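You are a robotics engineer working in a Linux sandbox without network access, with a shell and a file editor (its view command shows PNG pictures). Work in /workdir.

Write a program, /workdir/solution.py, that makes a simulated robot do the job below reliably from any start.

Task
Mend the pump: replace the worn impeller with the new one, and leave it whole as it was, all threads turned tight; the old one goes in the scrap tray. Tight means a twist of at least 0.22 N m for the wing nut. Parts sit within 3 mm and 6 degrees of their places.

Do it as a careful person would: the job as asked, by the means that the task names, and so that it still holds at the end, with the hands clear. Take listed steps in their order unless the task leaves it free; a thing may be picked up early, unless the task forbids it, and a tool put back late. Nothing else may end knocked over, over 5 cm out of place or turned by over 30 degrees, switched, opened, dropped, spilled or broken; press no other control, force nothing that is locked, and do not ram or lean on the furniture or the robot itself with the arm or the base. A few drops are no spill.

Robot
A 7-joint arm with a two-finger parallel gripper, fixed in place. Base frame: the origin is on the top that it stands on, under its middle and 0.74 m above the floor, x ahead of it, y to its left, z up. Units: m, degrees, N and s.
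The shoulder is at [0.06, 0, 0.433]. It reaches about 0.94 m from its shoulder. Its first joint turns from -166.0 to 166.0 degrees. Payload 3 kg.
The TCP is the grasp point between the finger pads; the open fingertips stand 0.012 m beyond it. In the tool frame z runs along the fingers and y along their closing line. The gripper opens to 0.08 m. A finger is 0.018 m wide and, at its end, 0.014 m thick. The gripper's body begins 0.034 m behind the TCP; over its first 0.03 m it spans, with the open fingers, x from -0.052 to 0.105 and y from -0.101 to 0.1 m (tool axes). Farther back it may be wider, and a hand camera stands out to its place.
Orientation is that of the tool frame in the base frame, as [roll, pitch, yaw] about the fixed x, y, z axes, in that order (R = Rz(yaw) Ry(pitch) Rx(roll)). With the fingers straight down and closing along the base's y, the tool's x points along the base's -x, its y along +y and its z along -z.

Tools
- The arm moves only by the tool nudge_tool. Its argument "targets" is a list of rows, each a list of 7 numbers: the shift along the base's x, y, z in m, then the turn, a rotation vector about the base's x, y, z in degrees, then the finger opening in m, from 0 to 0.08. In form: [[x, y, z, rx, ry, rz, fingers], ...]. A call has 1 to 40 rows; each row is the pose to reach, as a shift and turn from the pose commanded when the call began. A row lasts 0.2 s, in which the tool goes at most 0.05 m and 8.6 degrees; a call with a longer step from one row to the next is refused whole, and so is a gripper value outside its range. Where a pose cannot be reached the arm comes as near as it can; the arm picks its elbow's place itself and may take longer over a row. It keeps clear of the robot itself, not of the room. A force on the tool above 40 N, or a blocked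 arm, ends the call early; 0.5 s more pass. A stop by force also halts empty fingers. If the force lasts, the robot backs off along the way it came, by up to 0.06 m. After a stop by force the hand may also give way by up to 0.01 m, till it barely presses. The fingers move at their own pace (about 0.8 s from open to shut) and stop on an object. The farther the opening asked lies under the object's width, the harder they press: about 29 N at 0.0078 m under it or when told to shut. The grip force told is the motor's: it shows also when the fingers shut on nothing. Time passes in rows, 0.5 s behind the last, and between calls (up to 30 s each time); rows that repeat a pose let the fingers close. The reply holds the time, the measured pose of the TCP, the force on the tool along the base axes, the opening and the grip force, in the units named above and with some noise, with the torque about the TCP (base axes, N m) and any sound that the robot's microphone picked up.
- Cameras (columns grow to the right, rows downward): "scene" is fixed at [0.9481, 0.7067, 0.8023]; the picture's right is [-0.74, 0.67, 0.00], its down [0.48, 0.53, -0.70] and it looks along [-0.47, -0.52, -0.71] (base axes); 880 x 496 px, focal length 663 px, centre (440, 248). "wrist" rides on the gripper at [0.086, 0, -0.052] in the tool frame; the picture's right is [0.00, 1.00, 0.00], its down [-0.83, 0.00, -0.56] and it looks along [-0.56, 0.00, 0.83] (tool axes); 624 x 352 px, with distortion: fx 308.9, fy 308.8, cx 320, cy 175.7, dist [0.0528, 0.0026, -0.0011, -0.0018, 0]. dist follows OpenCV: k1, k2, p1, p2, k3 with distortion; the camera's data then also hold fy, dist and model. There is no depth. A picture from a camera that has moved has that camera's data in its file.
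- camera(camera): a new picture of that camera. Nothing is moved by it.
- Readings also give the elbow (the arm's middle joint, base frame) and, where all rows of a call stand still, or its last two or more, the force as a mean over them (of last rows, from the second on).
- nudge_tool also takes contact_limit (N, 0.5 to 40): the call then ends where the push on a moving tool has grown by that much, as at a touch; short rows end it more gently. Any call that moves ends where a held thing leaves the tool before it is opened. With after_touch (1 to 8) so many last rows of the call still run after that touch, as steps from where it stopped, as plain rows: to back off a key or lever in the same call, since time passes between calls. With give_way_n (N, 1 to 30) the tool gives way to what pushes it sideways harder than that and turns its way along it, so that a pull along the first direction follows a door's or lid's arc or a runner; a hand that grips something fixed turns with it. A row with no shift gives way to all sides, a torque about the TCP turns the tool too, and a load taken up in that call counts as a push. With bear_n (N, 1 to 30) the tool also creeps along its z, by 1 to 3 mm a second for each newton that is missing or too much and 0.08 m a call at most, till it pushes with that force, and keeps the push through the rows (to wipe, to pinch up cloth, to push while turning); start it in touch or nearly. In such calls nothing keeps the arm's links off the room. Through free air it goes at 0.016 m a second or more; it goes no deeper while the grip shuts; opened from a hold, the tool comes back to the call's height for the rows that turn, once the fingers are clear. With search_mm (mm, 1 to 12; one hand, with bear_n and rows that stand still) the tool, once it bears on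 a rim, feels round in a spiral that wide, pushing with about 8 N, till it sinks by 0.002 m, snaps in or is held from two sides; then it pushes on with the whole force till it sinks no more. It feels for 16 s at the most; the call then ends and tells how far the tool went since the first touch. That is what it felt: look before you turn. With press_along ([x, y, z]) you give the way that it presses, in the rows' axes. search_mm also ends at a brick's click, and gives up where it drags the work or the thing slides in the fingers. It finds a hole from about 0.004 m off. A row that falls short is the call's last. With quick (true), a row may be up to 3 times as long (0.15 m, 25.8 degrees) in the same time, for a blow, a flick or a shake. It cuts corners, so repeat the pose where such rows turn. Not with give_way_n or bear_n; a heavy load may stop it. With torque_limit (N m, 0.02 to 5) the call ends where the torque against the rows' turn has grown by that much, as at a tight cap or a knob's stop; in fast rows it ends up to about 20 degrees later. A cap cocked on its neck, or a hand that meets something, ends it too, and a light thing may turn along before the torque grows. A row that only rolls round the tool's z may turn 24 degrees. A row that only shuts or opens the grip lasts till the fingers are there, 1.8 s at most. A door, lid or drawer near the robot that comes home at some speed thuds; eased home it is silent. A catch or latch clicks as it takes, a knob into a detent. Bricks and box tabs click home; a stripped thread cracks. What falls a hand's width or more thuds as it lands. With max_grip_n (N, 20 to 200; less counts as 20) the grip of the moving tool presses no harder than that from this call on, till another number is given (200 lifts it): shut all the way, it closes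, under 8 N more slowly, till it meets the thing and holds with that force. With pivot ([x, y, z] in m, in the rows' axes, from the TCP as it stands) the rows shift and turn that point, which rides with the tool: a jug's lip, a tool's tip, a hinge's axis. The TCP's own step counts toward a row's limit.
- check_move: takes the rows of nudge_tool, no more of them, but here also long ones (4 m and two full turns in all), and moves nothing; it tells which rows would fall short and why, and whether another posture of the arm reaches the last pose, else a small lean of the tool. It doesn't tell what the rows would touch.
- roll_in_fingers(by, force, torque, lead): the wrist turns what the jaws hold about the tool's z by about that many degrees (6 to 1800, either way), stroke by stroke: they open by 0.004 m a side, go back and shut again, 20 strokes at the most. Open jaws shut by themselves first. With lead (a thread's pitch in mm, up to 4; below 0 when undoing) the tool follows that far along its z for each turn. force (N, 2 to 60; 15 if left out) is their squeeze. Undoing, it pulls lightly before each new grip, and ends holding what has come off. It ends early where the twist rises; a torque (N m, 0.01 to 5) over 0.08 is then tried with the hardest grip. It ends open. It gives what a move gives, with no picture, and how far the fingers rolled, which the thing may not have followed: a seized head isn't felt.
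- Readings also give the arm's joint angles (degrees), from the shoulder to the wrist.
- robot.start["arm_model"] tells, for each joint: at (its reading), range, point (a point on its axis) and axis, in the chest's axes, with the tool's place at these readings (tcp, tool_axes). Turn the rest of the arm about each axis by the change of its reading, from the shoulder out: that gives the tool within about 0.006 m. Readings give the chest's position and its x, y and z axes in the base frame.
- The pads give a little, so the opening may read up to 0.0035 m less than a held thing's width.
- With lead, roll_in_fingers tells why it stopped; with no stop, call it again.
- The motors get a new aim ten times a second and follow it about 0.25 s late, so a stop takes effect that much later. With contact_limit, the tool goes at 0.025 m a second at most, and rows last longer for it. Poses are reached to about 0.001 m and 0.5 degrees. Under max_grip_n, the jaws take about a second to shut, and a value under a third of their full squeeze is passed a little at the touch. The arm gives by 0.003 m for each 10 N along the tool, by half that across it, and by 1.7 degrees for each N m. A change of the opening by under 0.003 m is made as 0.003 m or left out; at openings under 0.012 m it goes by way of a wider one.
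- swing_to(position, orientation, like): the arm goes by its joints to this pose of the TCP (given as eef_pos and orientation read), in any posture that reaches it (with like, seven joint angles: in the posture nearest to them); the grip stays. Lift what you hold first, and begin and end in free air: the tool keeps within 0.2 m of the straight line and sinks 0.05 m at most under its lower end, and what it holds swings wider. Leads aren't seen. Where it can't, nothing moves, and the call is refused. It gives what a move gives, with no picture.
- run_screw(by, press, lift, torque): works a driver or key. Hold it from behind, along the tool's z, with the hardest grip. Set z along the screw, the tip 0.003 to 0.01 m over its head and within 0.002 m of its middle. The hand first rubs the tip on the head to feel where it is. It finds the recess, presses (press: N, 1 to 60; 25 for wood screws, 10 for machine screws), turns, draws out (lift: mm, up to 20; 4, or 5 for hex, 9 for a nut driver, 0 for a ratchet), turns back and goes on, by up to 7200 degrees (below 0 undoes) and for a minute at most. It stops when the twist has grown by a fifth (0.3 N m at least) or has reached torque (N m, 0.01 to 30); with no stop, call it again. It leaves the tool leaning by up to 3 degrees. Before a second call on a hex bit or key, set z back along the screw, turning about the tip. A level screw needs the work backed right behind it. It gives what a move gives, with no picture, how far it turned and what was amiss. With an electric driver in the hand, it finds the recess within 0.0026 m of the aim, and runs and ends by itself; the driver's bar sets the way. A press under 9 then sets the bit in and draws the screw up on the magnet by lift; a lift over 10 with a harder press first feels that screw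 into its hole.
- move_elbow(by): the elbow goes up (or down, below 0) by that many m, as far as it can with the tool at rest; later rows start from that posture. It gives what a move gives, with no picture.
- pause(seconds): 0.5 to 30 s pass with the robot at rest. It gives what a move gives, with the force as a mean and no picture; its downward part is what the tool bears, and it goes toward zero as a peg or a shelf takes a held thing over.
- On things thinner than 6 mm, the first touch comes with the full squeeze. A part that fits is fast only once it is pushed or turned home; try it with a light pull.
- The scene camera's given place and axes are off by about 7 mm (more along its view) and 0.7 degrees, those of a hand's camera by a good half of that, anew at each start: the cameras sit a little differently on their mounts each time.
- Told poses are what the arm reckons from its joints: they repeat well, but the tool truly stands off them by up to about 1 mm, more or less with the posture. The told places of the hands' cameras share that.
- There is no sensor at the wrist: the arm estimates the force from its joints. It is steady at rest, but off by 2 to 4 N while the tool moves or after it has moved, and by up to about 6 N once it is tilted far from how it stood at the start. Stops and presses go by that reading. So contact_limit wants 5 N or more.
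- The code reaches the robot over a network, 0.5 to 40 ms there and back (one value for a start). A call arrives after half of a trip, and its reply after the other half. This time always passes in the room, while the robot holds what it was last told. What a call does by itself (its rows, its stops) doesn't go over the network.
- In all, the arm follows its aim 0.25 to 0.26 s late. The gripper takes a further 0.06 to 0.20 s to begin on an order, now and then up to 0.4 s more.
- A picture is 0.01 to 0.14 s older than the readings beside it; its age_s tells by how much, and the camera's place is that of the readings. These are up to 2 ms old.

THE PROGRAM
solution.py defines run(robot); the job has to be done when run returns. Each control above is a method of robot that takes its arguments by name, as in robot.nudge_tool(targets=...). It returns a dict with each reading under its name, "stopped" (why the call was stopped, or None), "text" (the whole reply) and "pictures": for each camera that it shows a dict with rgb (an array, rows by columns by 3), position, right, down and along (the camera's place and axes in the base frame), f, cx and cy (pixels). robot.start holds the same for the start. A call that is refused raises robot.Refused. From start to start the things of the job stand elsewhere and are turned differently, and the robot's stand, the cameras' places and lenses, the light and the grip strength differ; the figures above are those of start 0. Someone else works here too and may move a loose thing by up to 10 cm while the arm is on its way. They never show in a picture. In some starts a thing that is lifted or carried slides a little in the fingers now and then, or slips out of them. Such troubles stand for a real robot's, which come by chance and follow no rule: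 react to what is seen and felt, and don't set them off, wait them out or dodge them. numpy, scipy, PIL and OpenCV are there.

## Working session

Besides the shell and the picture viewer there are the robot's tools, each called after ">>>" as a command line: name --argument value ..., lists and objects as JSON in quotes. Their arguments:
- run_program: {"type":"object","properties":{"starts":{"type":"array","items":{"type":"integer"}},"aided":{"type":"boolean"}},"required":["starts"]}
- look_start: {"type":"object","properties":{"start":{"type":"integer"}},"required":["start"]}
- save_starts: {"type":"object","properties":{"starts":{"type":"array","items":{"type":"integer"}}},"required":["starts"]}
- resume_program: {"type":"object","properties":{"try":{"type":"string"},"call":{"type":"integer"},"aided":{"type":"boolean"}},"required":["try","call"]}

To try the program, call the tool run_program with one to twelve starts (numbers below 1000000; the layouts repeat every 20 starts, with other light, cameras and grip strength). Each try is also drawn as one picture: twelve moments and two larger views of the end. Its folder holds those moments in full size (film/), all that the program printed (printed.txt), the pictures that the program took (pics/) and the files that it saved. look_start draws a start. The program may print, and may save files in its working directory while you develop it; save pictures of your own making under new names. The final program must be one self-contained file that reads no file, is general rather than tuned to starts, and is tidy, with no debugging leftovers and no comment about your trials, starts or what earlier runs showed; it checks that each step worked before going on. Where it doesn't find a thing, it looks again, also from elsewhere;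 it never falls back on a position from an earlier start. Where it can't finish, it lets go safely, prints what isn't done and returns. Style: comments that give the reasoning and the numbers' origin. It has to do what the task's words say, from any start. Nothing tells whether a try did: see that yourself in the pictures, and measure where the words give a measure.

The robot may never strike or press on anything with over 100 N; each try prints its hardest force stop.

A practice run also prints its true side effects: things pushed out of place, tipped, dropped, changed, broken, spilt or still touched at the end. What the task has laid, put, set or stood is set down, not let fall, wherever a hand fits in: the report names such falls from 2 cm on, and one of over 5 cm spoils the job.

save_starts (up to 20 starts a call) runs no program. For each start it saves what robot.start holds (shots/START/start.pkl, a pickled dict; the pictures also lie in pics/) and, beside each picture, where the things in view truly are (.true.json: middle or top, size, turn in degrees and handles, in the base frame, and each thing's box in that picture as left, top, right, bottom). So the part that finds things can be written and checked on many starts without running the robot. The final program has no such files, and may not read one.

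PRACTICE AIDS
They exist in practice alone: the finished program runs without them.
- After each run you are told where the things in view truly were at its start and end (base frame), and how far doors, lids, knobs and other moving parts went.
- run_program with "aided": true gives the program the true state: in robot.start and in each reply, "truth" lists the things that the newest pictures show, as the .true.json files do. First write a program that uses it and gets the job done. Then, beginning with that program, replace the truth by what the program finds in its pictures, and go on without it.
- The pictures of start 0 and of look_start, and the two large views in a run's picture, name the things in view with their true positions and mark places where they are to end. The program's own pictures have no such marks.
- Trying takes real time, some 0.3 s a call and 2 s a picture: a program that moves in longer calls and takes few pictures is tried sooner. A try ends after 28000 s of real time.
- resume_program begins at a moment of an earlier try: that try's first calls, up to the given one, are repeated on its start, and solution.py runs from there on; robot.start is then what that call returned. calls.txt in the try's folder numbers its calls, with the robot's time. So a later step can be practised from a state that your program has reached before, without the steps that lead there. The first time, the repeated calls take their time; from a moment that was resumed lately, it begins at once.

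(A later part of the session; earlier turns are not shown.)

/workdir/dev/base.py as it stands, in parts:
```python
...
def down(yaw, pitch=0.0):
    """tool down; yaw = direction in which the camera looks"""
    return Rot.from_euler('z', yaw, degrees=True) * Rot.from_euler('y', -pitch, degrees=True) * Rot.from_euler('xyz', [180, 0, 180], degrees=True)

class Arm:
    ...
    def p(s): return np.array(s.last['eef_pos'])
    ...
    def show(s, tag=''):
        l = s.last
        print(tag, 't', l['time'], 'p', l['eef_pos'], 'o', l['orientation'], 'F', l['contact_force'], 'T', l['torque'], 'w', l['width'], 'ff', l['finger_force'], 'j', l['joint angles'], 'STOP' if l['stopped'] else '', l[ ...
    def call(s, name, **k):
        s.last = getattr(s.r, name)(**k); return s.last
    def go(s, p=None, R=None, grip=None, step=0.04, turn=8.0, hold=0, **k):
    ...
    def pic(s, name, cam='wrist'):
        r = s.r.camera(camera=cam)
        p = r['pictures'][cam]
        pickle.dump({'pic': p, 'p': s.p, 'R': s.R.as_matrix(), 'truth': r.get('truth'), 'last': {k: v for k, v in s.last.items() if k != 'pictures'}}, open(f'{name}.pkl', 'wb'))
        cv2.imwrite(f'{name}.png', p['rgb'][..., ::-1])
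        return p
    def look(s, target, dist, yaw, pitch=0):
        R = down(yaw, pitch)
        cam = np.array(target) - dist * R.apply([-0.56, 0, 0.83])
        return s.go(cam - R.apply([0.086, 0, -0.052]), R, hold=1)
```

>>> run_program --starts '[1]' --aided true

```text
start 1: the program ran to its end; ended at 33 s after 27 calls; force stops 0; side effects: none; picture: runs/002_start1/film.png
truly, at the start (base frame, m): new impeller middle [0.244, 0.119, 0.01], turned 36.0 degrees; impeller cup middle [0.48, 0.07, 0.076], turned 180.0 degrees; clamp yoke middle [0.48, 0.056, 0.105], turned 180.0 degrees; wing nut middle [0.48, 0.014, 0.109], turned -180.0 degrees; wing nut middle [0.528, 0.098, 0.109], turned -180.0 degrees; wing nut middle [0.432, 0.098, 0.109], turned -180.0 degrees; pump scrap top [0.81, 0.05, 0.004], turned 180.0 degrees; pump leaflet middle [0.611, -0.294, 0.133], turned 178.0 degrees; wire spool middle [0.418, -0.477, 0.323], turned -125.0 degrees
truly, at the end (base frame, m): new impeller middle [0.244, 0.119, 0.01], turned 36.0 degrees; impeller cup middle [0.48, 0.07, 0.076], turned 180.0 degrees; clamp yoke middle [0.48, 0.056, 0.105], turned 180.0 degrees; wing nut middle [0.48, 0.014, 0.109], turned -180.0 degrees; wing nut middle [0.528, 0.098, 0.109], turned -180.0 degrees; wing nut middle [0.432, 0.098, 0.109], turned -180.0 degrees; pump scrap top [0.81, 0.05, 0.004], turned 180.0 degrees
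, 'foot_top_z': [0.3, 0.345]}]
time: 1.3
eef_pos: [0.45, 0.0703, 0.3498]
orientation: [-179.8, 0.0, 179.9]
contact_force: [0.8, -1.0, 0.1]
torque: [0.12, 0.06, 0.09]
width: 0.08
finger_force: 0.0
joint angles: [0.9, -19.9, 9.5, 152.6, 4.2, 47.2, 7.1]
elbow: [0.0289, 0.013, 0.7581]
joints allow a turn about the tool's z of: [150.0, -260.0]
chest position: [-0.0001, 0.0, 0.4329]
chest axes: [[1.0, 0.0, 0.0], [0.0, 1.0, 0.0], [0.0, 0.0, 1.0]]
dict_keys(['stopped', 'text', 'time', 'eef_pos', 'orientation', 'contact_force', 'torque', 'width', 'finger_force', 'joint angles', 'elbow', "joints allow a turn about the tool's z of", 'chest position', 'chest axes', 'truth', 'pictures']) dict_keys([])
 t 4.5 p [0.611, -0.1498, 0.2974] o [179.9, 20.0, 90.1] F [0.6, 0.3, -0.3] T [0.02, 0.19, 0.02] w 0.08 ff 0.0 j [-17.3, 13.1, 6.0, 123.9, -31.4, 43.2, 101.6]  
 t 6.0 p [0.6993, -0.2389, 0.2719] o [-180.0, 20.0, 90.3] F [-0.1, 0.2, -0.5] T [-0.04, 0.06, -0.16] w 0.08 ff 0.1 j [-20.1, 31.4, 3.3, 100.1, -29.4, 46.1, 92.5]  
 t 7.5 p [0.551, -0.2386, 0.2723] o [179.9, 20.0, 89.8] F [0.8, -0.5, -1.4] T [-0.04, 0.07, -0.02] w 0.08 ff 0.1 j [-24.7, 11.3, 1.2, 131.7, -34.9, 33.7, 95.5]  
 t 11.4 p [0.4758, 0.0776, 0.1688] o [-179.9, -0.1, 119.9] F [1.0, 1.0, 0.2] T [0.01, 0.24, 0.08] w 0.08 ff 0.0 j [-3.4, 13.2, 12.0, 151.1, -9.6, 16.2, 77.6]  
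 t 13.7 p [0.4711, 0.0698, 0.1688] o [179.9, 0.0, -180.0] F [0.3, 1.0, -0.2] T [-0.03, 0.1, -0.03] w 0.08 ff 0.1 j [-18.2, 13.8, 23.8, 151.8, -19.3, 16.5, 23.4]  
 t 15.5 p [0.5216, 0.0701, 0.1592] o [179.7, -34.2, -179.8] F [0.7, -0.4, -0.4] T [-0.01, 0.24, -0.02] w 0.08 ff 0.0 j [-17.3, 34.3, 25.1, 116.3, -9.9, 66.9, 14.7]  
 t 19.5 p [0.4753, 0.0627, 0.1687] o [-179.7, 0.2, -120.1] F [0.1, 0.1, -0.3] T [-0.14, 0.05, -0.19] w 0.08 ff 0.1 j [-31.7, 16.1, 34.2, 150.6, -30.5, 17.9, -29.3]  
 t 22.6 p [0.4883, 0.065, 0.1688] o [179.9, 0.1, -29.7] F [0.2, 0.0, -0.5] T [0.11, 0.13, -0.11] w 0.08 ff 0.1 j [-49.1, 24.1, 49.6, 146.1, -47.0, 25.2, -108.2]  
 t 24.2 p [0.5267, 0.0429, 0.1623] o [179.7, 24.9, -30.2] F [1.4, 0.3, -1.2] T [-0.02, 0.25, -0.05] w 0.08 ff 0.1 j [-54.5, 42.7, 54.3, 125.9, -27.5, 54.3, -129.9]  
 t 31.4 p [0.2805, 0.1399, 0.0691] o [-179.7, -33.9, -149.8] F [0.6, -0.5, -0.8] T [-0.03, 0.24, 0.14] w 0.08 ff 0.1 j [-32.5, 47.8, 47.6, 147.6, -55.7, 53.7, 40.7]  
 t 33.2 p [0.2498, 0.1236, 0.0842] o [179.3, 0.1, -149.9] F [1.9, 0.9, -0.3] T [-0.13, 0.21, -0.09] w 0.08 ff 0.1 j [-40.5, 36.2, 41.4, 163.6, -116.8, 25.3, 84.3]
```

```bash
cd /workdir; ls runs/002_start1 runs/002_start1/*/; cat > dev/mont.py <<'EOF'
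import sys,cv2,numpy as np
# mont.py out cols scale files...
out,cols,sc=sys.argv[1],int(sys.argv[2]),float(sys.argv[3])
ims=[]
for f in sys.argv[4:]:
    crop=None
    if ':' in f:
        f,c=f.split(':'); crop=list(map(int,c.split(',')))
    im=cv2.imread(f)
    if crop: im=im[crop[1]:crop[3],crop[0]:crop[2]]
    im=cv2.resize(im,None,fx=sc,fy=sc,interpolation=cv2.INTER_CUBIC if sc>1 else cv2.INTER_AREA)
    cv2.putText(im,'/'.join(f.split('/')[-2:])[-34:],(3,12),0,0.42,(0,255,0),1)
    ims.append(im)
h=max(i.shape[0] for i in ims);w=max(i.shape[1] for i in ims)
rows=(len(ims)+cols-1)//cols
W=np.zeros((rows*h,cols*w,3),np.uint8)
for k,i in enumerate(ims): W[k//cols*h:k//cols*h+i.shape[0],k%cols*w:k%cols*w+i.shape[1]]=i
cv2.imwrite(out,W)
EOF
R=runs/002_start1; D=$(dirname $(find $R -name p0.png)); python3 dev/mont.py pics/a.png 2 1.5 $D/leaf.png $D/leaf1.png $D/leaf2.png $D/i1.png;  python3 dev/mont.py pics/b.png 3 2.2 $D/{p0,p1,p2,p3,p5}.png:170,30,470,320 $D/i0.png:170,30,470,320
```

```text
runs/002_start1:
calls.txt
film
film.png
i0.pkl
i0.png
i1.pkl
i1.png
leaf.pkl
leaf.png
leaf1.pkl
leaf1.png
leaf2.pkl
leaf2.png
p0.pkl
p0.png
p1.pkl
p1.png
p2.pkl
p2.png
p3.pkl
p3.png
p4.pkl
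p4.png
p5.pkl
p5.png
pics
printed.txt
solution.py

runs/002_start1/film/:
00_0s.png
01_6s.png
02_6s.png
03_11s.png
04_11s.png
05_17s.png
06_17s.png
07_23s.png
08_23s.png
09_29s.png
10_29s.png
11_33s.png

runs/002_start1/pics/:
000_scene.json
000_scene.png
000_wrist.json
000_wrist.png
003_wrist.json
003_wrist.png
006_wrist.json
006_wrist.png
008_wrist.json
008_wrist.png
012_wrist.json
012_wrist.png
014_wrist.json
014_wrist.png
016_wrist.json
016_wrist.png
020_wrist.json
020_wrist.png
023_wrist.json
023_wrist.png
025_wrist.json
025_wrist.png
030_wrist.json
030_wrist.png
032_wrist.json
032_wrist.png
```

View /workdir/pics/a.png

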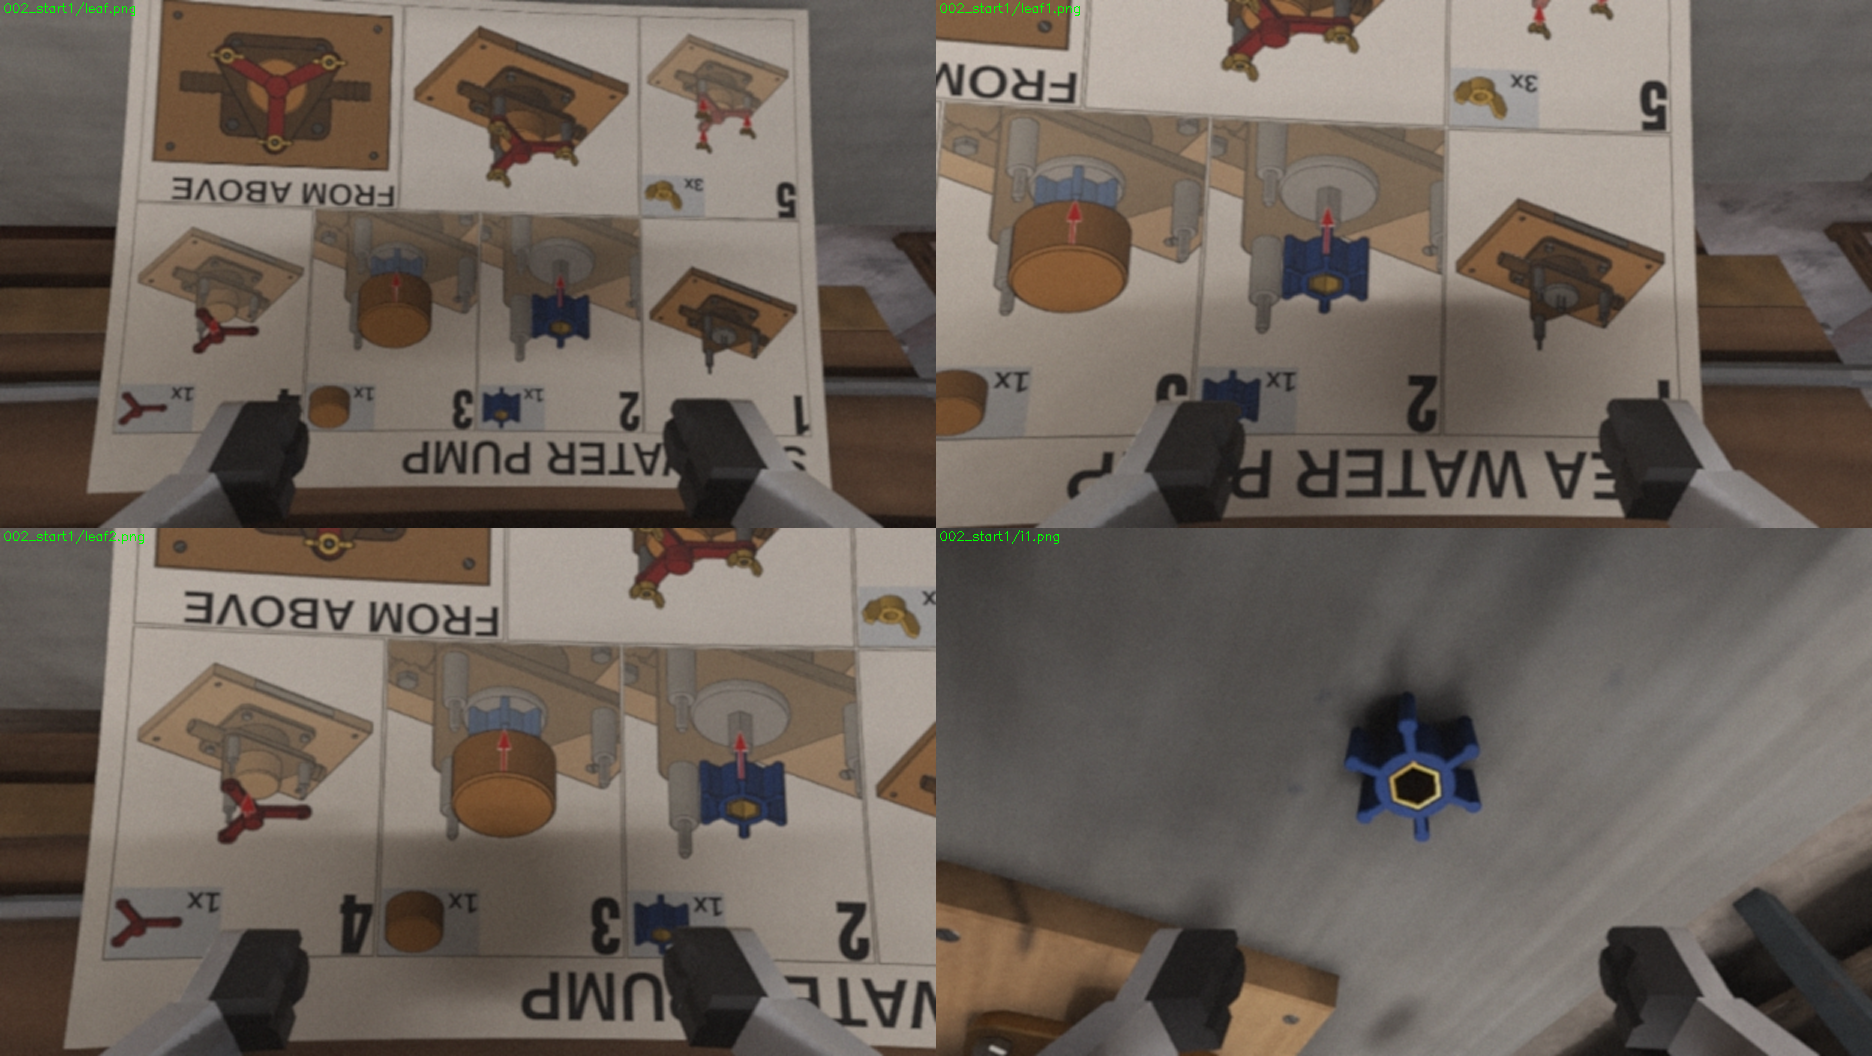

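View /workdir/pics/b.png

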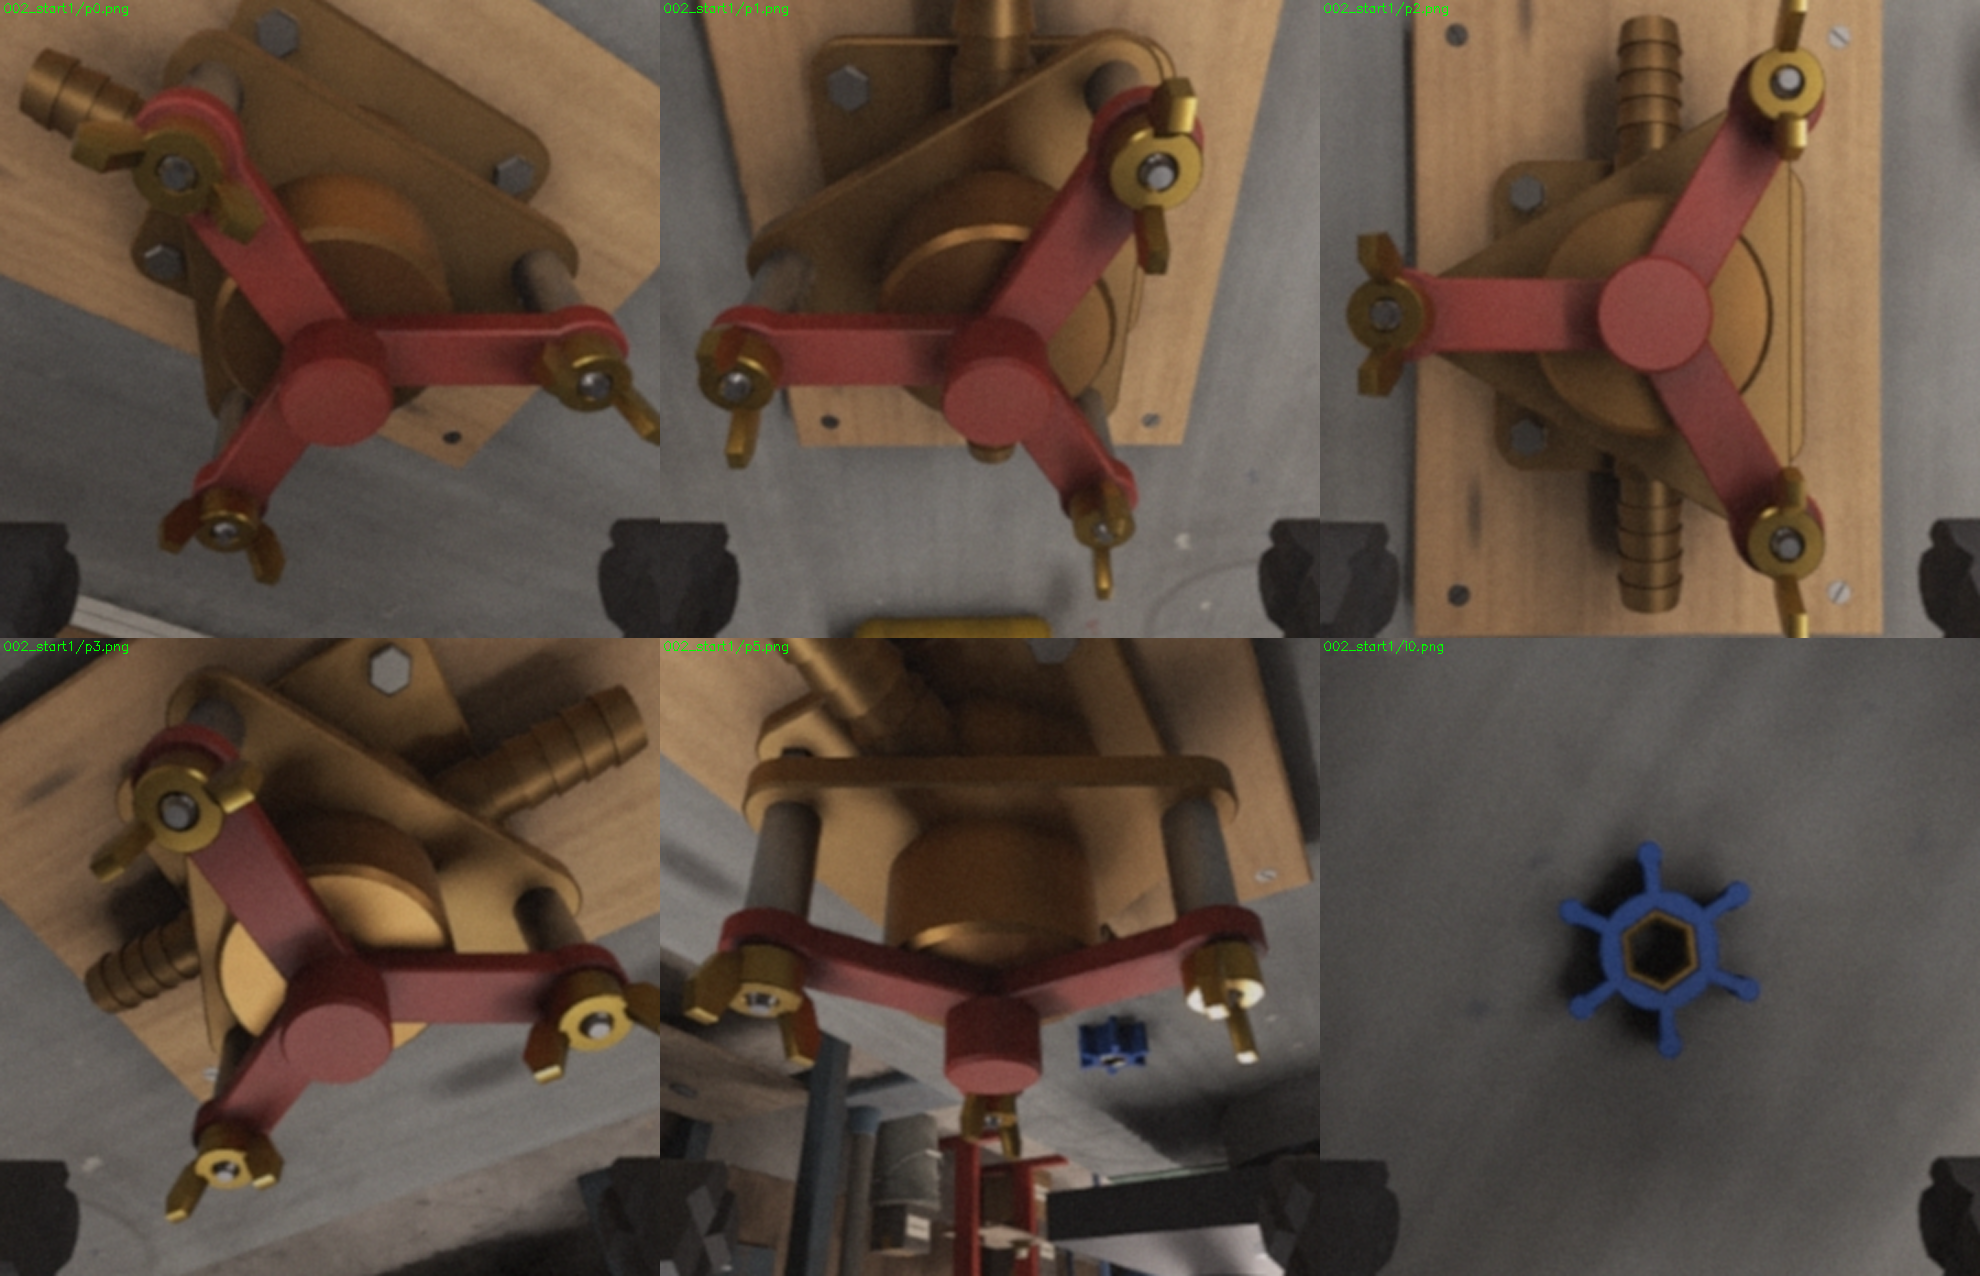

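```bash
cd /workdir; cat dev/base.py > solution.py; cat >> solution.py <<'EOF'

def truth(a, name=None, cam='scene'):
    t = a.r.camera(camera=cam)['truth']
    return [(x['name'], x.get('centre'), x['yaw'], x.get('tilt'), x.get('foot_top_z')) for x in t if name is None or name in x['name']]

def roll(a, deg, dz=0.0, step=20, hold=0, **k):
    n = int(np.ceil(abs(deg) / step))
    rows = [[0, 0, dz * (i + 1) / n, 0, 0, deg * (i + 1) / n, a.grip] for i in range(n)]
    return a.call('nudge_tool', targets=rows + [rows[-1]] * hold, **k)

def grip(a, w, **k):
    a.grip = w
    return a.call('nudge_tool', targets=[[0, 0, 0, 0, 0, 0, w]], **k)

def run(robot):
    a = Arm(robot)
    n = np.array([0.48, 0.014, 0.114])
    a.go(n + [0, 0, 0.05], down(0), grip=0.044, hold=1); a.show()
    a.go(n + [0, 0, 0.01], down(0), hold=1); a.show()
    a.go(n, down(0), hold=2); a.show(); a.pic('n0')
    for i in range(20):
        grip(a, 0.0, max_grip_n=40); a.show('grip')
        if i == 0: a.pic('n1')
        try:
            roll(a, 180, 0.0005, hold=2); a.show('roll')
        except robot.Refused as e:
            print(e); roll(a, 180, 0.0005, step=8, hold=2); a.show('roll')
        if i < 3: print(a.last['text'])
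        z0 = a.p[2]
        a.call('nudge_tool', targets=[[0, 0, 0.002, 0, 0, 0, 0]] * 3); a.show('pull')
        print(i, truth(a, 'nut'))
        if a.p[2] - z0 > 0.0016 and a.last['contact_force'][2] > -2: break
        a.call('nudge_tool', targets=[[0, 0, -0.002, 0, 0, 0, 0]])
        grip(a, 0.044); a.show('open')
        roll(a, -180); a.show('back')
    a.pic('n2')
    a.go(a.p + [0, 0, 0.02], hold=1); a.show(); a.pic('n3'); print(truth(a, 'nut'))
EOF
```

```text
(no output)
```

>>> run_program --starts '[1]' --aided true

```text
start 1: the program ran to its end; ended at 126 s after 97 calls; force stops 0; side effects: pump nut is still touched; picture: runs/003_start1/film.png
truly, at the start (base frame, m): new impeller middle [0.244, 0.119, 0.01], turned 36.0 degrees; impeller cup middle [0.48, 0.07, 0.076], turned 180.0 degrees; clamp yoke middle [0.48, 0.056, 0.105], turned 180.0 degrees; wing nut middle [0.48, 0.014, 0.109], turned -180.0 degrees; wing nut middle [0.528, 0.098, 0.109], turned -180.0 degrees; wing nut middle [0.432, 0.098, 0.109], turned -180.0 degrees; pump scrap top [0.81, 0.05, 0.004], turned 180.0 degrees; pump leaflet middle [0.611, -0.294, 0.133], turned 178.0 degrees; wire spool middle [0.418, -0.477, 0.323], turned -125.0 degrees
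truly, at the end (base frame, m): new impeller middle [0.244, 0.119, 0.01], turned 36.0 degrees; impeller cup middle [0.48, 0.07, 0.076], turned 180.0 degrees; clamp yoke middle [0.48, 0.056, 0.105], turned -180.0 degrees; wing nut middle [0.481, 0.014, 0.138], turned -22.0 degrees; wing nut middle [0.528, 0.098, 0.109], turned -180.0 degrees; wing nut middle [0.432, 0.098, 0.109], turned -180.0 degrees; pump scrap top [0.81, 0.05, 0.004], turned 180.0 degrees; pump leaflet middle [0.611, -0.294, 0.133], turned 178.0 degrees; scrap tray middle [0.81, 0.05, 0.015], turned 180.0 degrees
-180.0, 0, [0.1, 0.118]), ('wing nut', [0.432, 0.098, 0.109], -180.0, 0, [0.1, 0.118])]
open t 108.4 p [0.4803, 0.0148, 0.1197] o [179.8, 0.1, -0.2] F [0.4, 0.5, -0.9] T [-0.07, 0.19, -0.13] w 0.0441 ff 0.1 j [-39.9, 28.2, 31.7, 145.0, -54.9, 18.0, -137.6]  
back t 110.8 p [0.4807, 0.0138, 0.1192] o [179.8, 0.1, 179.8] F [-0.6, 0.8, -1.1] T [0.01, -0.16, -0.09] w 0.0441 ff 0.0 j [-1.7, 22.3, 2.4, 149.5, -5.1, 8.2, 5.8]  
grip t 111.9 p [0.4808, 0.014, 0.1192] o [179.9, 0.1, 179.9] F [-0.4, 1.1, -0.9] T [0.0, 0.04, -0.12] w 0.0141 ff 37.7 j [-1.5, 22.3, 2.3, 149.5, -5.2, 8.2, 5.8]  
roll t 114.6 p [0.479, 0.0142, 0.1198] o [179.8, 0.1, 0.6] F [-4.6, -0.2, -0.3] T [0.31, 0.13, -0.06] w 0.0141 ff 37.8 j [-40.2, 28.1, 31.8, 145.2, -55.2, 17.9, -138.2]  
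pull t 115.7 p [0.479, 0.0142, 0.1199] o [179.8, 0.1, 0.6] F [-3.1, 0.2, -6.8] T [0.32, 0.1, -0.03] w 0.0141 ff 38.1 j [-40.2, 28.1, 31.8, 145.2, -55.1, 17.9, -138.3]  
11 [('wing nut', [0.48, 0.014, 0.115], 159.0, 0, [0.106, 0.124]), ('wing nut', [0.528, 0.098, 0.109], -180.0, 0, [0.1, 0.118]), ('wing nut', [0.432, 0.098, 0.109], -180.0, 0, [0.1, 0.118])]
open t 117.8 p [0.4791, 0.0141, 0.1198] o [179.8, 0.1, 0.8] F [-0.3, -0.6, -1.3] T [0.22, 0.08, -0.12] w 0.0441 ff 0.3 j [-40.1, 28.1, 31.7, 145.2, -55.1, 17.9, -138.5]  
back t 120.1 p [0.4806, 0.0135, 0.1196] o [179.6, 0.2, 179.4] F [-0.3, 0.1, -0.4] T [0.07, 0.0, -0.05] w 0.0441 ff 0.1 j [-2.1, 22.2, 2.7, 149.6, -4.7, 8.1, 5.7]  
grip t 121.2 p [0.4806, 0.014, 0.1197] o [-179.9, 0.0, -179.9] F [0.1, -0.8, 0.7] T [0.0, 0.06, -0.01] w 0.0143 ff 37.8 j [-1.2, 22.1, 2.0, 149.4, -5.4, 8.5, 5.9]  
roll t 123.9 p [0.4797, 0.0141, 0.12] o [179.9, 0.4, 0.4] F [-3.8, -0.4, 0.5] T [0.02, 0.2, 0.02] w 0.0141 ff 38.1 j [-40.6, 28.3, 32.3, 145.0, -54.4, 18.3, -138.8]  
pull t 125.0 p [0.4796, 0.0143, 0.1218] o [179.9, 0.4, 0.4] F [-1.9, -1.1, -0.5] T [0.09, 0.21, 0.0] w 0.0141 ff 37.8 j [-40.8, 28.0, 32.6, 145.2, -54.0, 18.4, -139.1]  
12 [('wing nut', [0.48, 0.014, 0.117], -21.0, 0, [0.108, 0.126]), ('wing nut', [0.528, 0.098, 0.109], -180.0, 0, [0.1, 0.118]), ('wing nut', [0.432, 0.098, 0.109], -180.0, 0, [0.1, 0.118])]
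 t 126.0 p [0.4807, 0.0137, 0.1422] o [179.9, 0.3, 0.0] F [0.2, -1.2, -2.6] T [0.12, 0.09, 0.02] w 0.0141 ff 37.9 j [-44.8, 24.5, 37.5, 146.9, -48.4, 19.9, -143.1]  
[('wing nut', [0.481, 0.014, 0.138], -22.0, 0, [0.129, 0.147]), ('wing nut', [0.528, 0.098, 0.109], -180.0, 0, [0.1, 0.118]), ('wing nut', [0.432, 0.098, 0.109], -180.0, 0, [0.1, 0.118])]
```

```bash
cd /workdir; R=runs/003_start1; head -42 $R/printed.txt | cut -c1-170; grep -E "^[0-9]+ \[" $R/printed.txt | cut -c1-80;  grep -E "^pull" $R/printed.txt | cut -c1-120; python3 dev/mont.py pics/a.png 2 1.5 $R/n{0,1,2,3}.png
```

```text
 t 1.9 p [0.4798, 0.0142, 0.1637] o [180.0, -0.1, 180.0] F [-0.6, -0.3, -0.7] T [0.12, 0.07, 0.08] w 0.0441 ff 0.1 j [-1.7, 13.6, 3.0, 151.6, -2.9, 14.9, 4.0]  
 t 2.9 p [0.4797, 0.0137, 0.1243] o [180.0, 0.0, 180.0] F [0.6, 0.3, -0.4] T [-0.06, 0.11, -0.1] w 0.0441 ff 0.1 j [-0.8, 21.2, 1.7, 149.9, -4.1, 9.0, 4.9]  
 t 4.0 p [0.4804, 0.0139, 0.1138] o [180.0, 0.0, 180.0] F [0.3, -0.1, 0.0] T [-0.04, 0.0, -0.1] w 0.0441 ff 0.0 j [-0.4, 23.3, 1.4, 149.2, -4.3, 7.6, 5.1]  
grip t 5.1 p [0.4805, 0.0139, 0.1139] o [180.0, 0.0, 180.0] F [0.2, -0.8, 0.3] T [-0.12, 0.0, -0.13] w 0.0149 ff 38.3 j [-0.5, 23.3, 1.4, 149.2, -4.3, 7.6, 5.1]  
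roll t 7.8 p [0.4795, 0.014, 0.1141] o [179.8, 0.1, 0.6] F [-2.4, -2.2, -0.5] T [0.06, 0.07, 0.06] w 0.0141 ff 37.4 j [-38.8, 29.0, 30.3, 144.6, -56.4, 17.3, -137.3]  
time: 7.8
eef_pos: [0.4795, 0.014, 0.1141]
orientation: [179.8, 0.1, 0.6]
contact_force: [-2.4, -2.2, -0.5]
mean force: [-2.76, -1.62, -0.15]
torque: [0.06, 0.07, 0.06]
width: 0.0141
finger_force: 37.4
joint angles: [-38.8, 29.0, 30.3, 144.6, -56.4, 17.3, -137.3]
elbow: [0.2539, -0.103, 0.675]
joints allow a turn about the tool's z of: [340.0, -80.0]
chest position: [-0.0001, 0.0, 0.4329]
chest axes: [[1.0, 0.0, 0.0], [0.0, 1.0, 0.0], [0.0, 0.0, 1.0]]
pull t 9.0 p [0.4795, 0.014, 0.1141] o [179.8, 0.1, 0.5] F [-1.4, -2.3, -6.7] T [0.04, 0.03, 0.11] w 0.0141 ff 38.0 j [-38.8, 29.0, 30.3, 144.6, -56.3, 17.3, -137.3]  
0 [('wing nut', [0.48, 0.014, 0.11], -22.0, 0, [0.101, 0.119]), ('wing nut', [0.528, 0.098, 0.109], -180.0, 0, [0.1, 0.118]), ('wing nut', [0.432, 0.098, 0.109], -180.0, 
open t 11.2 p [0.4795, 0.014, 0.114] o [179.8, 0.1, 0.7] F [1.5, -0.5, -1.1] T [0.03, 0.09, 0.06] w 0.0441 ff 0.2 j [-38.8, 29.0, 30.2, 144.6, -56.3, 17.3, -137.5]  
back t 13.7 p [0.4806, 0.0143, 0.1141] o [179.9, -0.1, 179.7] F [0.7, 1.5, -0.3] T [-0.13, -0.01, 0.09] w 0.0441 ff 0.1 j [-0.7, 23.2, 1.7, 149.1, -4.4, 7.8, 5.5]  
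grip t 15.3 p [0.4806, 0.014, 0.1141] o [180.0, -0.1, 179.9] F [0.5, 0.0, -0.5] T [0.09, 0.11, 0.13] w 0.0143 ff 37.4 j [-0.7, 23.2, 1.6, 149.1, -4.6, 7.9, 5.4]  
roll t 18.0 p [0.4793, 0.014, 0.1146] o [179.8, 0.0, 0.4] F [-4.4, -1.3, 1.2] T [0.09, 0.08, -0.07] w 0.0141 ff 38.1 j [-39.0, 28.9, 30.4, 144.7, -56.5, 17.3, -137.0]  
time: 18.0
eef_pos: [0.4793, 0.014, 0.1146]
orientation: [179.8, 0.0, 0.4]
contact_force: [-4.4, -1.3, 1.2]
mean force: [-4.5, -1.2, 0.95]
torque: [0.09, 0.08, -0.07]
width: 0.0141
finger_force: 38.1
joint angles: [-39.0, 28.9, 30.4, 144.7, -56.5, 17.3, -137.0]
elbow: [0.253, -0.1028, 0.675]
joints allow a turn about the tool's z of: [340.0, -80.0]
chest position: [-0.0001, 0.0, 0.4329]
chest axes: [[1.0, 0.0, 0.0], [0.0, 1.0, 0.0], [0.0, 0.0, 1.0]]
pull t 19.1 p [0.4793, 0.014, 0.1146] o [179.8, 0.0, 0.4] F [-2.9, -1.0, -5.0] T [0.1, 0.07, -0.05] w 0.0141 ff 38.0 j [-39.0, 28.9, 30.4, 144.7, -56.3, 17.3, -137.1]  
1 [('wing nut', [0.48, 0.014, 0.11], 158.0, 0, [0.101, 0.119]), ('wing nut', [0.528, 0.098, 0.109], -180.0, 0, [0.1, 0.118]), ('wing nut', [0.432, 0.098, 0.109], -180.0, 
open t 21.2 p [0.4794, 0.014, 0.1146] o [179.8, 0.0, 0.4] F [0.3, -0.8, 0.1] T [0.08, 0.11, 0.0] w 0.0441 ff 0.0 j [-38.9, 28.9, 30.3, 144.7, -56.3, 17.3, -137.1]  
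back t 23.7 p [0.4805, 0.0139, 0.1144] o [-179.9, -0.1, 179.8] F [0.9, 0.5, -0.4] T [-0.06, 0.09, -0.08] w 0.0441 ff 0.1 j [-0.5, 23.2, 1.4, 149.1, -5.0, 7.9, 6.0]  
grip t 25.3 p [0.4807, 0.014, 0.1146] o [-180.0, 0.0, 179.8] F [1.1, 0.0, 0.7] T [0.16, 0.03, -0.06] w 0.0143 ff 37.7 j [-0.7, 23.1, 1.6, 149.2, -5.0, 7.7, 5.8]  
0 [('wing nut', [0.48, 0.014, 0.11], -22.0, 0, [0.101, 0.119]), ('wing nut', [0.
1 [('wing nut', [0.48, 0.014, 0.11], 158.0, 0, [0.101, 0.119]), ('wing nut', [0.
2 [('wing nut', [0.48, 0.014, 0.111], -21.0, 0, [0.102, 0.12]), ('wing nut', [0.
3 [('wing nut', [0.48, 0.014, 0.111], 158.0, 0, [0.102, 0.12]), ('wing nut', [0.
4 [('wing nut', [0.48, 0.014, 0.112], -22.0, 0, [0.103, 0.121]), ('wing nut', [0
5 [('wing nut', [0.48, 0.014, 0.112], 158.0, 0, [0.103, 0.121]), ('wing nut', [0
6 [('wing nut', [0.48, 0.014, 0.113], -22.0, 0, [0.104, 0.122]), ('wing nut', [0
7 [('wing nut', [0.48, 0.014, 0.113], 158.0, 0, [0.104, 0.122]), ('wing nut', [0
8 [('wing nut', [0.48, 0.014, 0.114], -22.0, 0, [0.105, 0.123]), ('wing nut', [0
9 [('wing nut', [0.48, 0.014, 0.114], 158.0, 0, [0.105, 0.123]), ('wing nut', [0
10 [('wing nut', [0.48, 0.014, 0.115], -22.0, 0, [0.106, 0.124]), ('wing nut', [
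11 [('wing nut', [0.48, 0.014, 0.115], 159.0, 0, [0.106, 0.124]), ('wing nut', [
12 [('wing nut', [0.48, 0.014, 0.117], -21.0, 0, [0.108, 0.126]), ('wing nut', [
pull t 9.0 p [0.4795, 0.014, 0.1141] o [179.8, 0.1, 0.5] F [-1.4, -2.3, -6.7] T [0.04, 0.03, 0.11] w 0.0141 ff 38.0 j [-
pull t 19.1 p [0.4793, 0.014, 0.1146] o [179.8, 0.0, 0.4] F [-2.9, -1.0, -5.0] T [0.1, 0.07, -0.05] w 0.0141 ff 38.0 j [
pull t 29.2 p [0.4792, 0.0139, 0.1151] o [179.9, 0.2, 0.6] F [-3.1, 0.9, -5.3] T [0.06, 0.05, -0.14] w 0.0141 ff 38.2 j 
pull t 38.9 p [0.479, 0.0141, 0.1156] o [-180.0, 0.1, 0.5] F [-2.0, 0.3, -5.0] T [0.1, 0.19, 0.03] w 0.0141 ff 37.9 j [-
pull t 48.2 p [0.4792, 0.014, 0.1161] o [179.9, 0.2, 0.6] F [-1.8, 0.6, -4.1] T [0.03, 0.22, 0.03] w 0.0141 ff 38.1 j [-
pull t 58.3 p [0.4792, 0.0141, 0.1168] o [179.9, 0.2, 0.3] F [-1.3, -1.5, -6.2] T [0.1, 0.16, 0.01] w 0.0141 ff 37.6 j [
pull t 68.3 p [0.4794, 0.014, 0.1172] o [179.8, 0.1, 0.4] F [0.8, -0.6, -5.3] T [-0.14, 0.15, 0.03] w 0.0141 ff 38.4 j [
pull t 77.7 p [0.4797, 0.0141, 0.1182] o [179.8, 0.1, 0.4] F [-0.5, -2.6, -7.0] T [0.06, 0.14, -0.05] w 0.0141 ff 37.8 j
pull t 87.7 p [0.479, 0.0141, 0.1183] o [-179.9, 0.1, 0.4] F [-2.7, 1.4, -5.3] T [0.0, 0.06, -0.02] w 0.0141 ff 38.0 j [
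pull t 97.0 p [0.479, 0.0141, 0.1191] o [179.9, 0.3, 0.3] F [-2.1, 0.7, -6.1] T [-0.04, 0.09, -0.08] w 0.0141 ff 38.5 j 
pull t 106.6 p [0.4795, 0.0142, 0.1198] o [179.8, 0.1, 0.3] F [-1.7, -2.0, -2.7] T [0.02, 0.05, -0.02] w 0.0141 ff 38.4 
pull t 115.7 p [0.479, 0.0142, 0.1199] o [179.8, 0.1, 0.6] F [-3.1, 0.2, -6.8] T [0.32, 0.1, -0.03] w 0.0141 ff 38.1 j [
pull t 125.0 p [0.4796, 0.0143, 0.1218] o [179.9, 0.4, 0.4] F [-1.9, -1.1, -0.5] T [0.09, 0.21, 0.0] w 0.0141 ff 37.8 j 
```

View /workdir/pics/a.png

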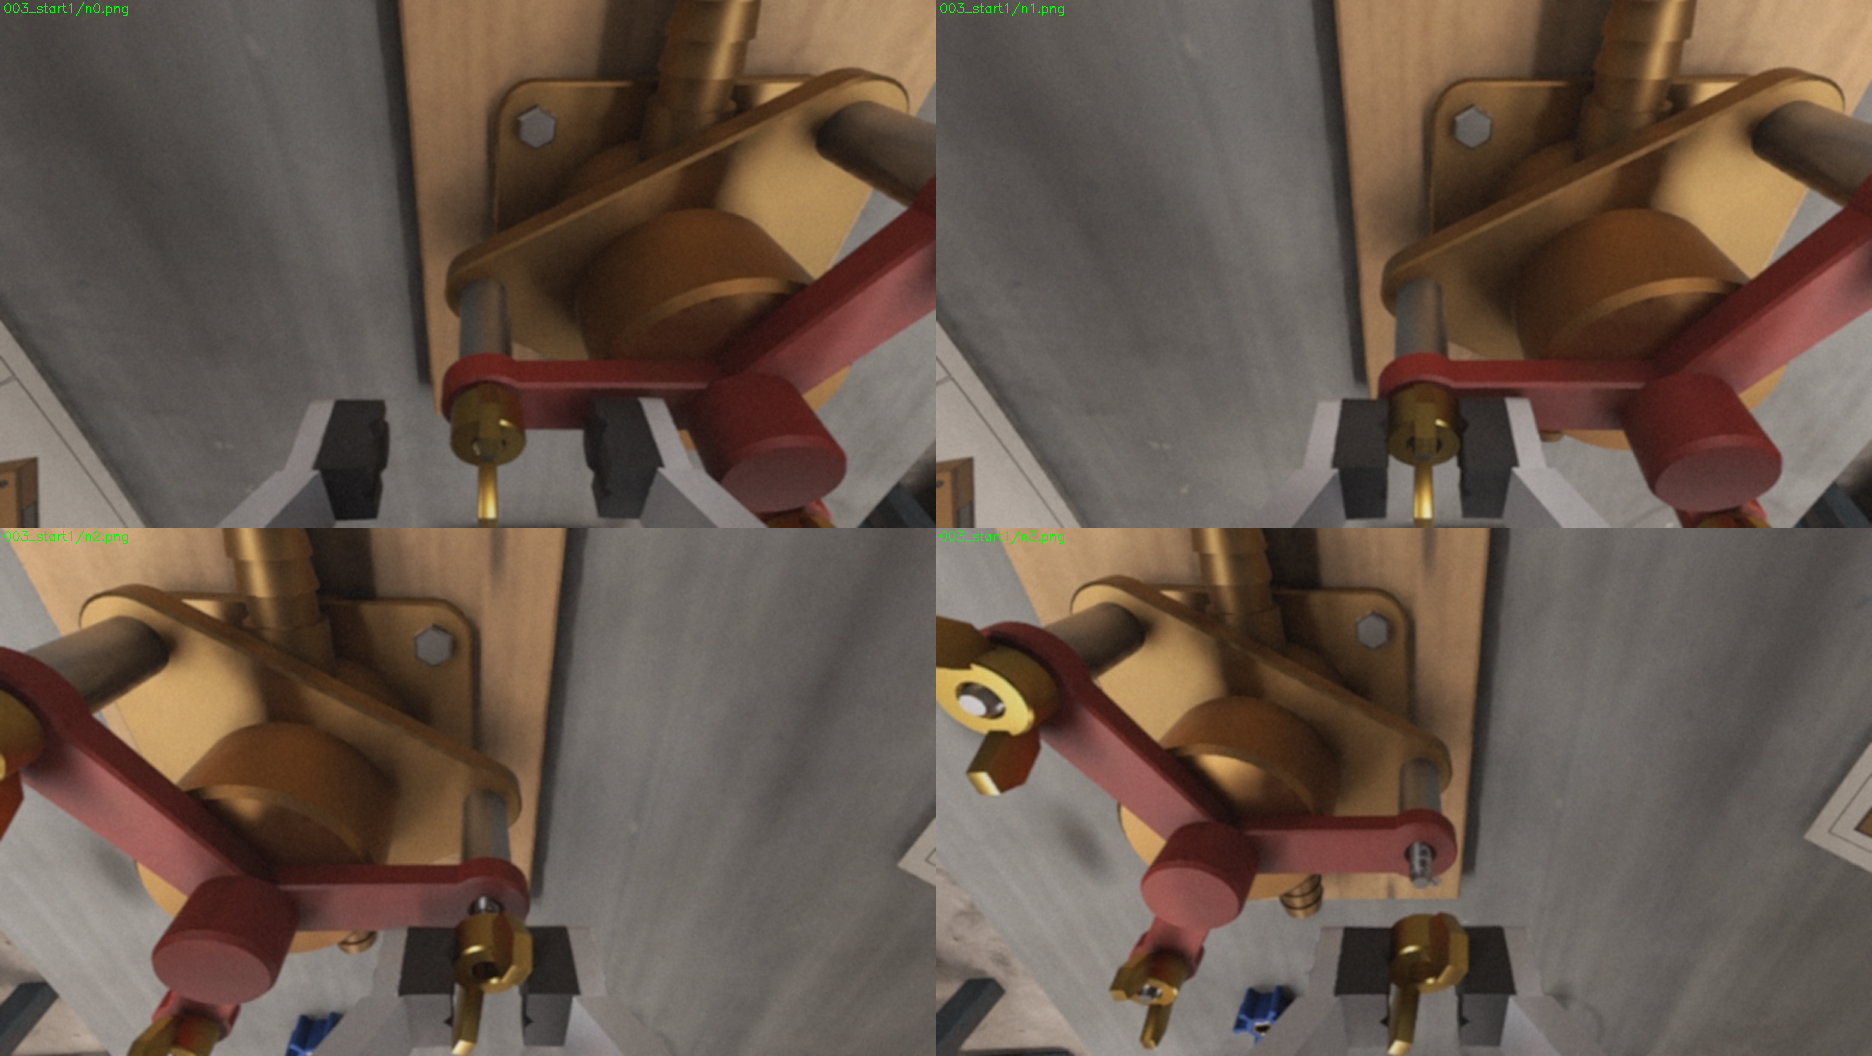

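```bash
cd /workdir; cat >> dev/base.py <<'EOF'

def truth(a, name=None, cam='scene'):
    t = a.r.camera(camera=cam)['truth']
    return [(x['name'], x.get('centre'), x.get('size'), x['yaw'], x.get('tilt'), x.get('foot_top_z')) for x in t if name is None or name in x['name']]

def roll(a, deg, dz=0.0, step=20, hold=0, **k):
    n = int(np.ceil(abs(deg) / step))
    rows = [[0, 0, dz * (i + 1) / n, 0, 0, deg * (i + 1) / n, a.grip] for i in range(n)]
    return a.call('nudge_tool', targets=rows + [rows[-1]] * hold, **k)

def grip(a, w, **k):
    a.grip = w
    return a.call('nudge_tool', targets=[[0, 0, 0, 0, 0, 0, w]], **k)

def rel(a, d, step=0.02, hold=0, **k):
    d = np.array(d, float)
    n = max(1, int(np.ceil(np.linalg.norm(d) / step)))
    rows = [[*(float(x) for x in d * (i + 1) / n), 0, 0, 0, a.grip] for i in range(n)]
    return a.call('nudge_tool', targets=rows + [rows[-1]] * hold, **k)

def over(a, p, yaw, z=0.15, grip=None):
    if a.p[2] < z - 0.003: a.go([*a.p[:2], z])
    a.go([p[0], p[1], z], down(yaw), grip=grip, hold=1)
EOF
cat dev/base.py > solution.py; cat >> solution.py <<'EOF'

def run(robot):
    a = Arm(robot)
    c = np.array([0.48, 0.07, 0.0])
    park = [c + [0.20, -0.02, 0], c + [0.20, 0.04, 0], c + [0.20, 0.10, 0]]
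    for k, ang in enumerate([270, 30, 150]):
        n = c + [0.056 * np.cos(np.radians(ang)), 0.056 * np.sin(np.radians(ang)), 0.114]
        over(a, n, -22.5, 0.16, 0.044)
        a.go(n + [0, 0, 0.005], down(-22.5), hold=1)
        a.go(n, down(-22.5), hold=2); a.show('at nut')
        for i in range(16):
            grip(a, 0.0, max_grip_n=40)
            if i in (0, 1): a.show('grip')
            roll(a, 180, 0.0005, step=23)
            if i in (0, 1): a.show('roll')
            if i >= 11:
                z0 = a.p[2]
                rel(a, [0, 0, 0.002], hold=2); a.show('pull')
                if a.p[2] - z0 > 0.0013: break
                rel(a, [0, 0, -0.002])
            grip(a, 0.044)
            roll(a, -180, step=23)
        over(a, park[k], 90, 0.15)
        over(a, park[k], 0, 0.15)
        a.go(park[k] + [0, 0, 0.025], hold=1); a.show()
        rel(a, [0, 0, -0.02], step=0.002, contact_limit=5); a.show('down'); print(a.last['text'])
        grip(a, 0.044); a.show('open')
        rel(a, [0, 0, 0.03], hold=1); a.show(); a.pic(f'parked{k}')
        print(truth(a, 'nut'))
    # yoke
    over(a, c, 0, 0.16, 0.05)
    a.go(c + [0, 0, 0.135], hold=1); a.pic('y0')
    a.go(c + [0, 0, 0.114], hold=1); a.show('at yoke')
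    grip(a, 0.0, max_grip_n=40); a.show('grip'); a.pic('y1')
    rel(a, [0, 0, 0.03], step=0.003, hold=1, contact_limit=15); a.show('lift'); a.pic('y2')
    yp = c + [0.18, -0.12, 0]
    over(a, yp, 0, 0.15)
    a.go(yp + [0, 0, 0.035], hold=1)
    rel(a, [0, 0, -0.03], step=0.002, contact_limit=5); a.show('down')
    grip(a, 0.05); rel(a, [0, 0, 0.03], hold=1); a.pic('y3')
    print(truth(a))
    over(a, c, 30, 0.16, 0.08); a.pic('c0')
    a.go(c + [0, 0, 0.12], hold=1); a.pic('c1')
    a.go(c + [0, 0, 0.088], hold=1); a.show('at cup')
    grip(a, 0.0, max_grip_n=40); a.show('grip'); a.pic('c2')
    rel(a, [0, 0, 0.05], step=0.003, hold=1, contact_limit=25); a.show('lift'); a.pic('c3')
    cp = c + [-0.16, -0.06, 0]
    over(a, cp, 30, 0.16)
    a.go(cp + [0, 0, 0.04], down(0), hold=1)
    rel(a, [0, 0, -0.03], step=0.002, contact_limit=5); a.show('down')
    grip(a, 0.08); rel(a, [0, 0, 0.03], hold=1); a.pic('c4')
    over(a, c, 0, 0.16)
    a.look(c + [0, 0, 0.08], 0.15, 0, 0); a.pic('w0')
    a.look(c + [0, 0, 0.08], 0.16, 0, -34); a.pic('w1')
    a.look(c + [0, 0, 0.08], 0.15, 60, 0); a.pic('w2')
    print(truth(a, cam='wrist'))
EOF
```

```text
(no output)
```

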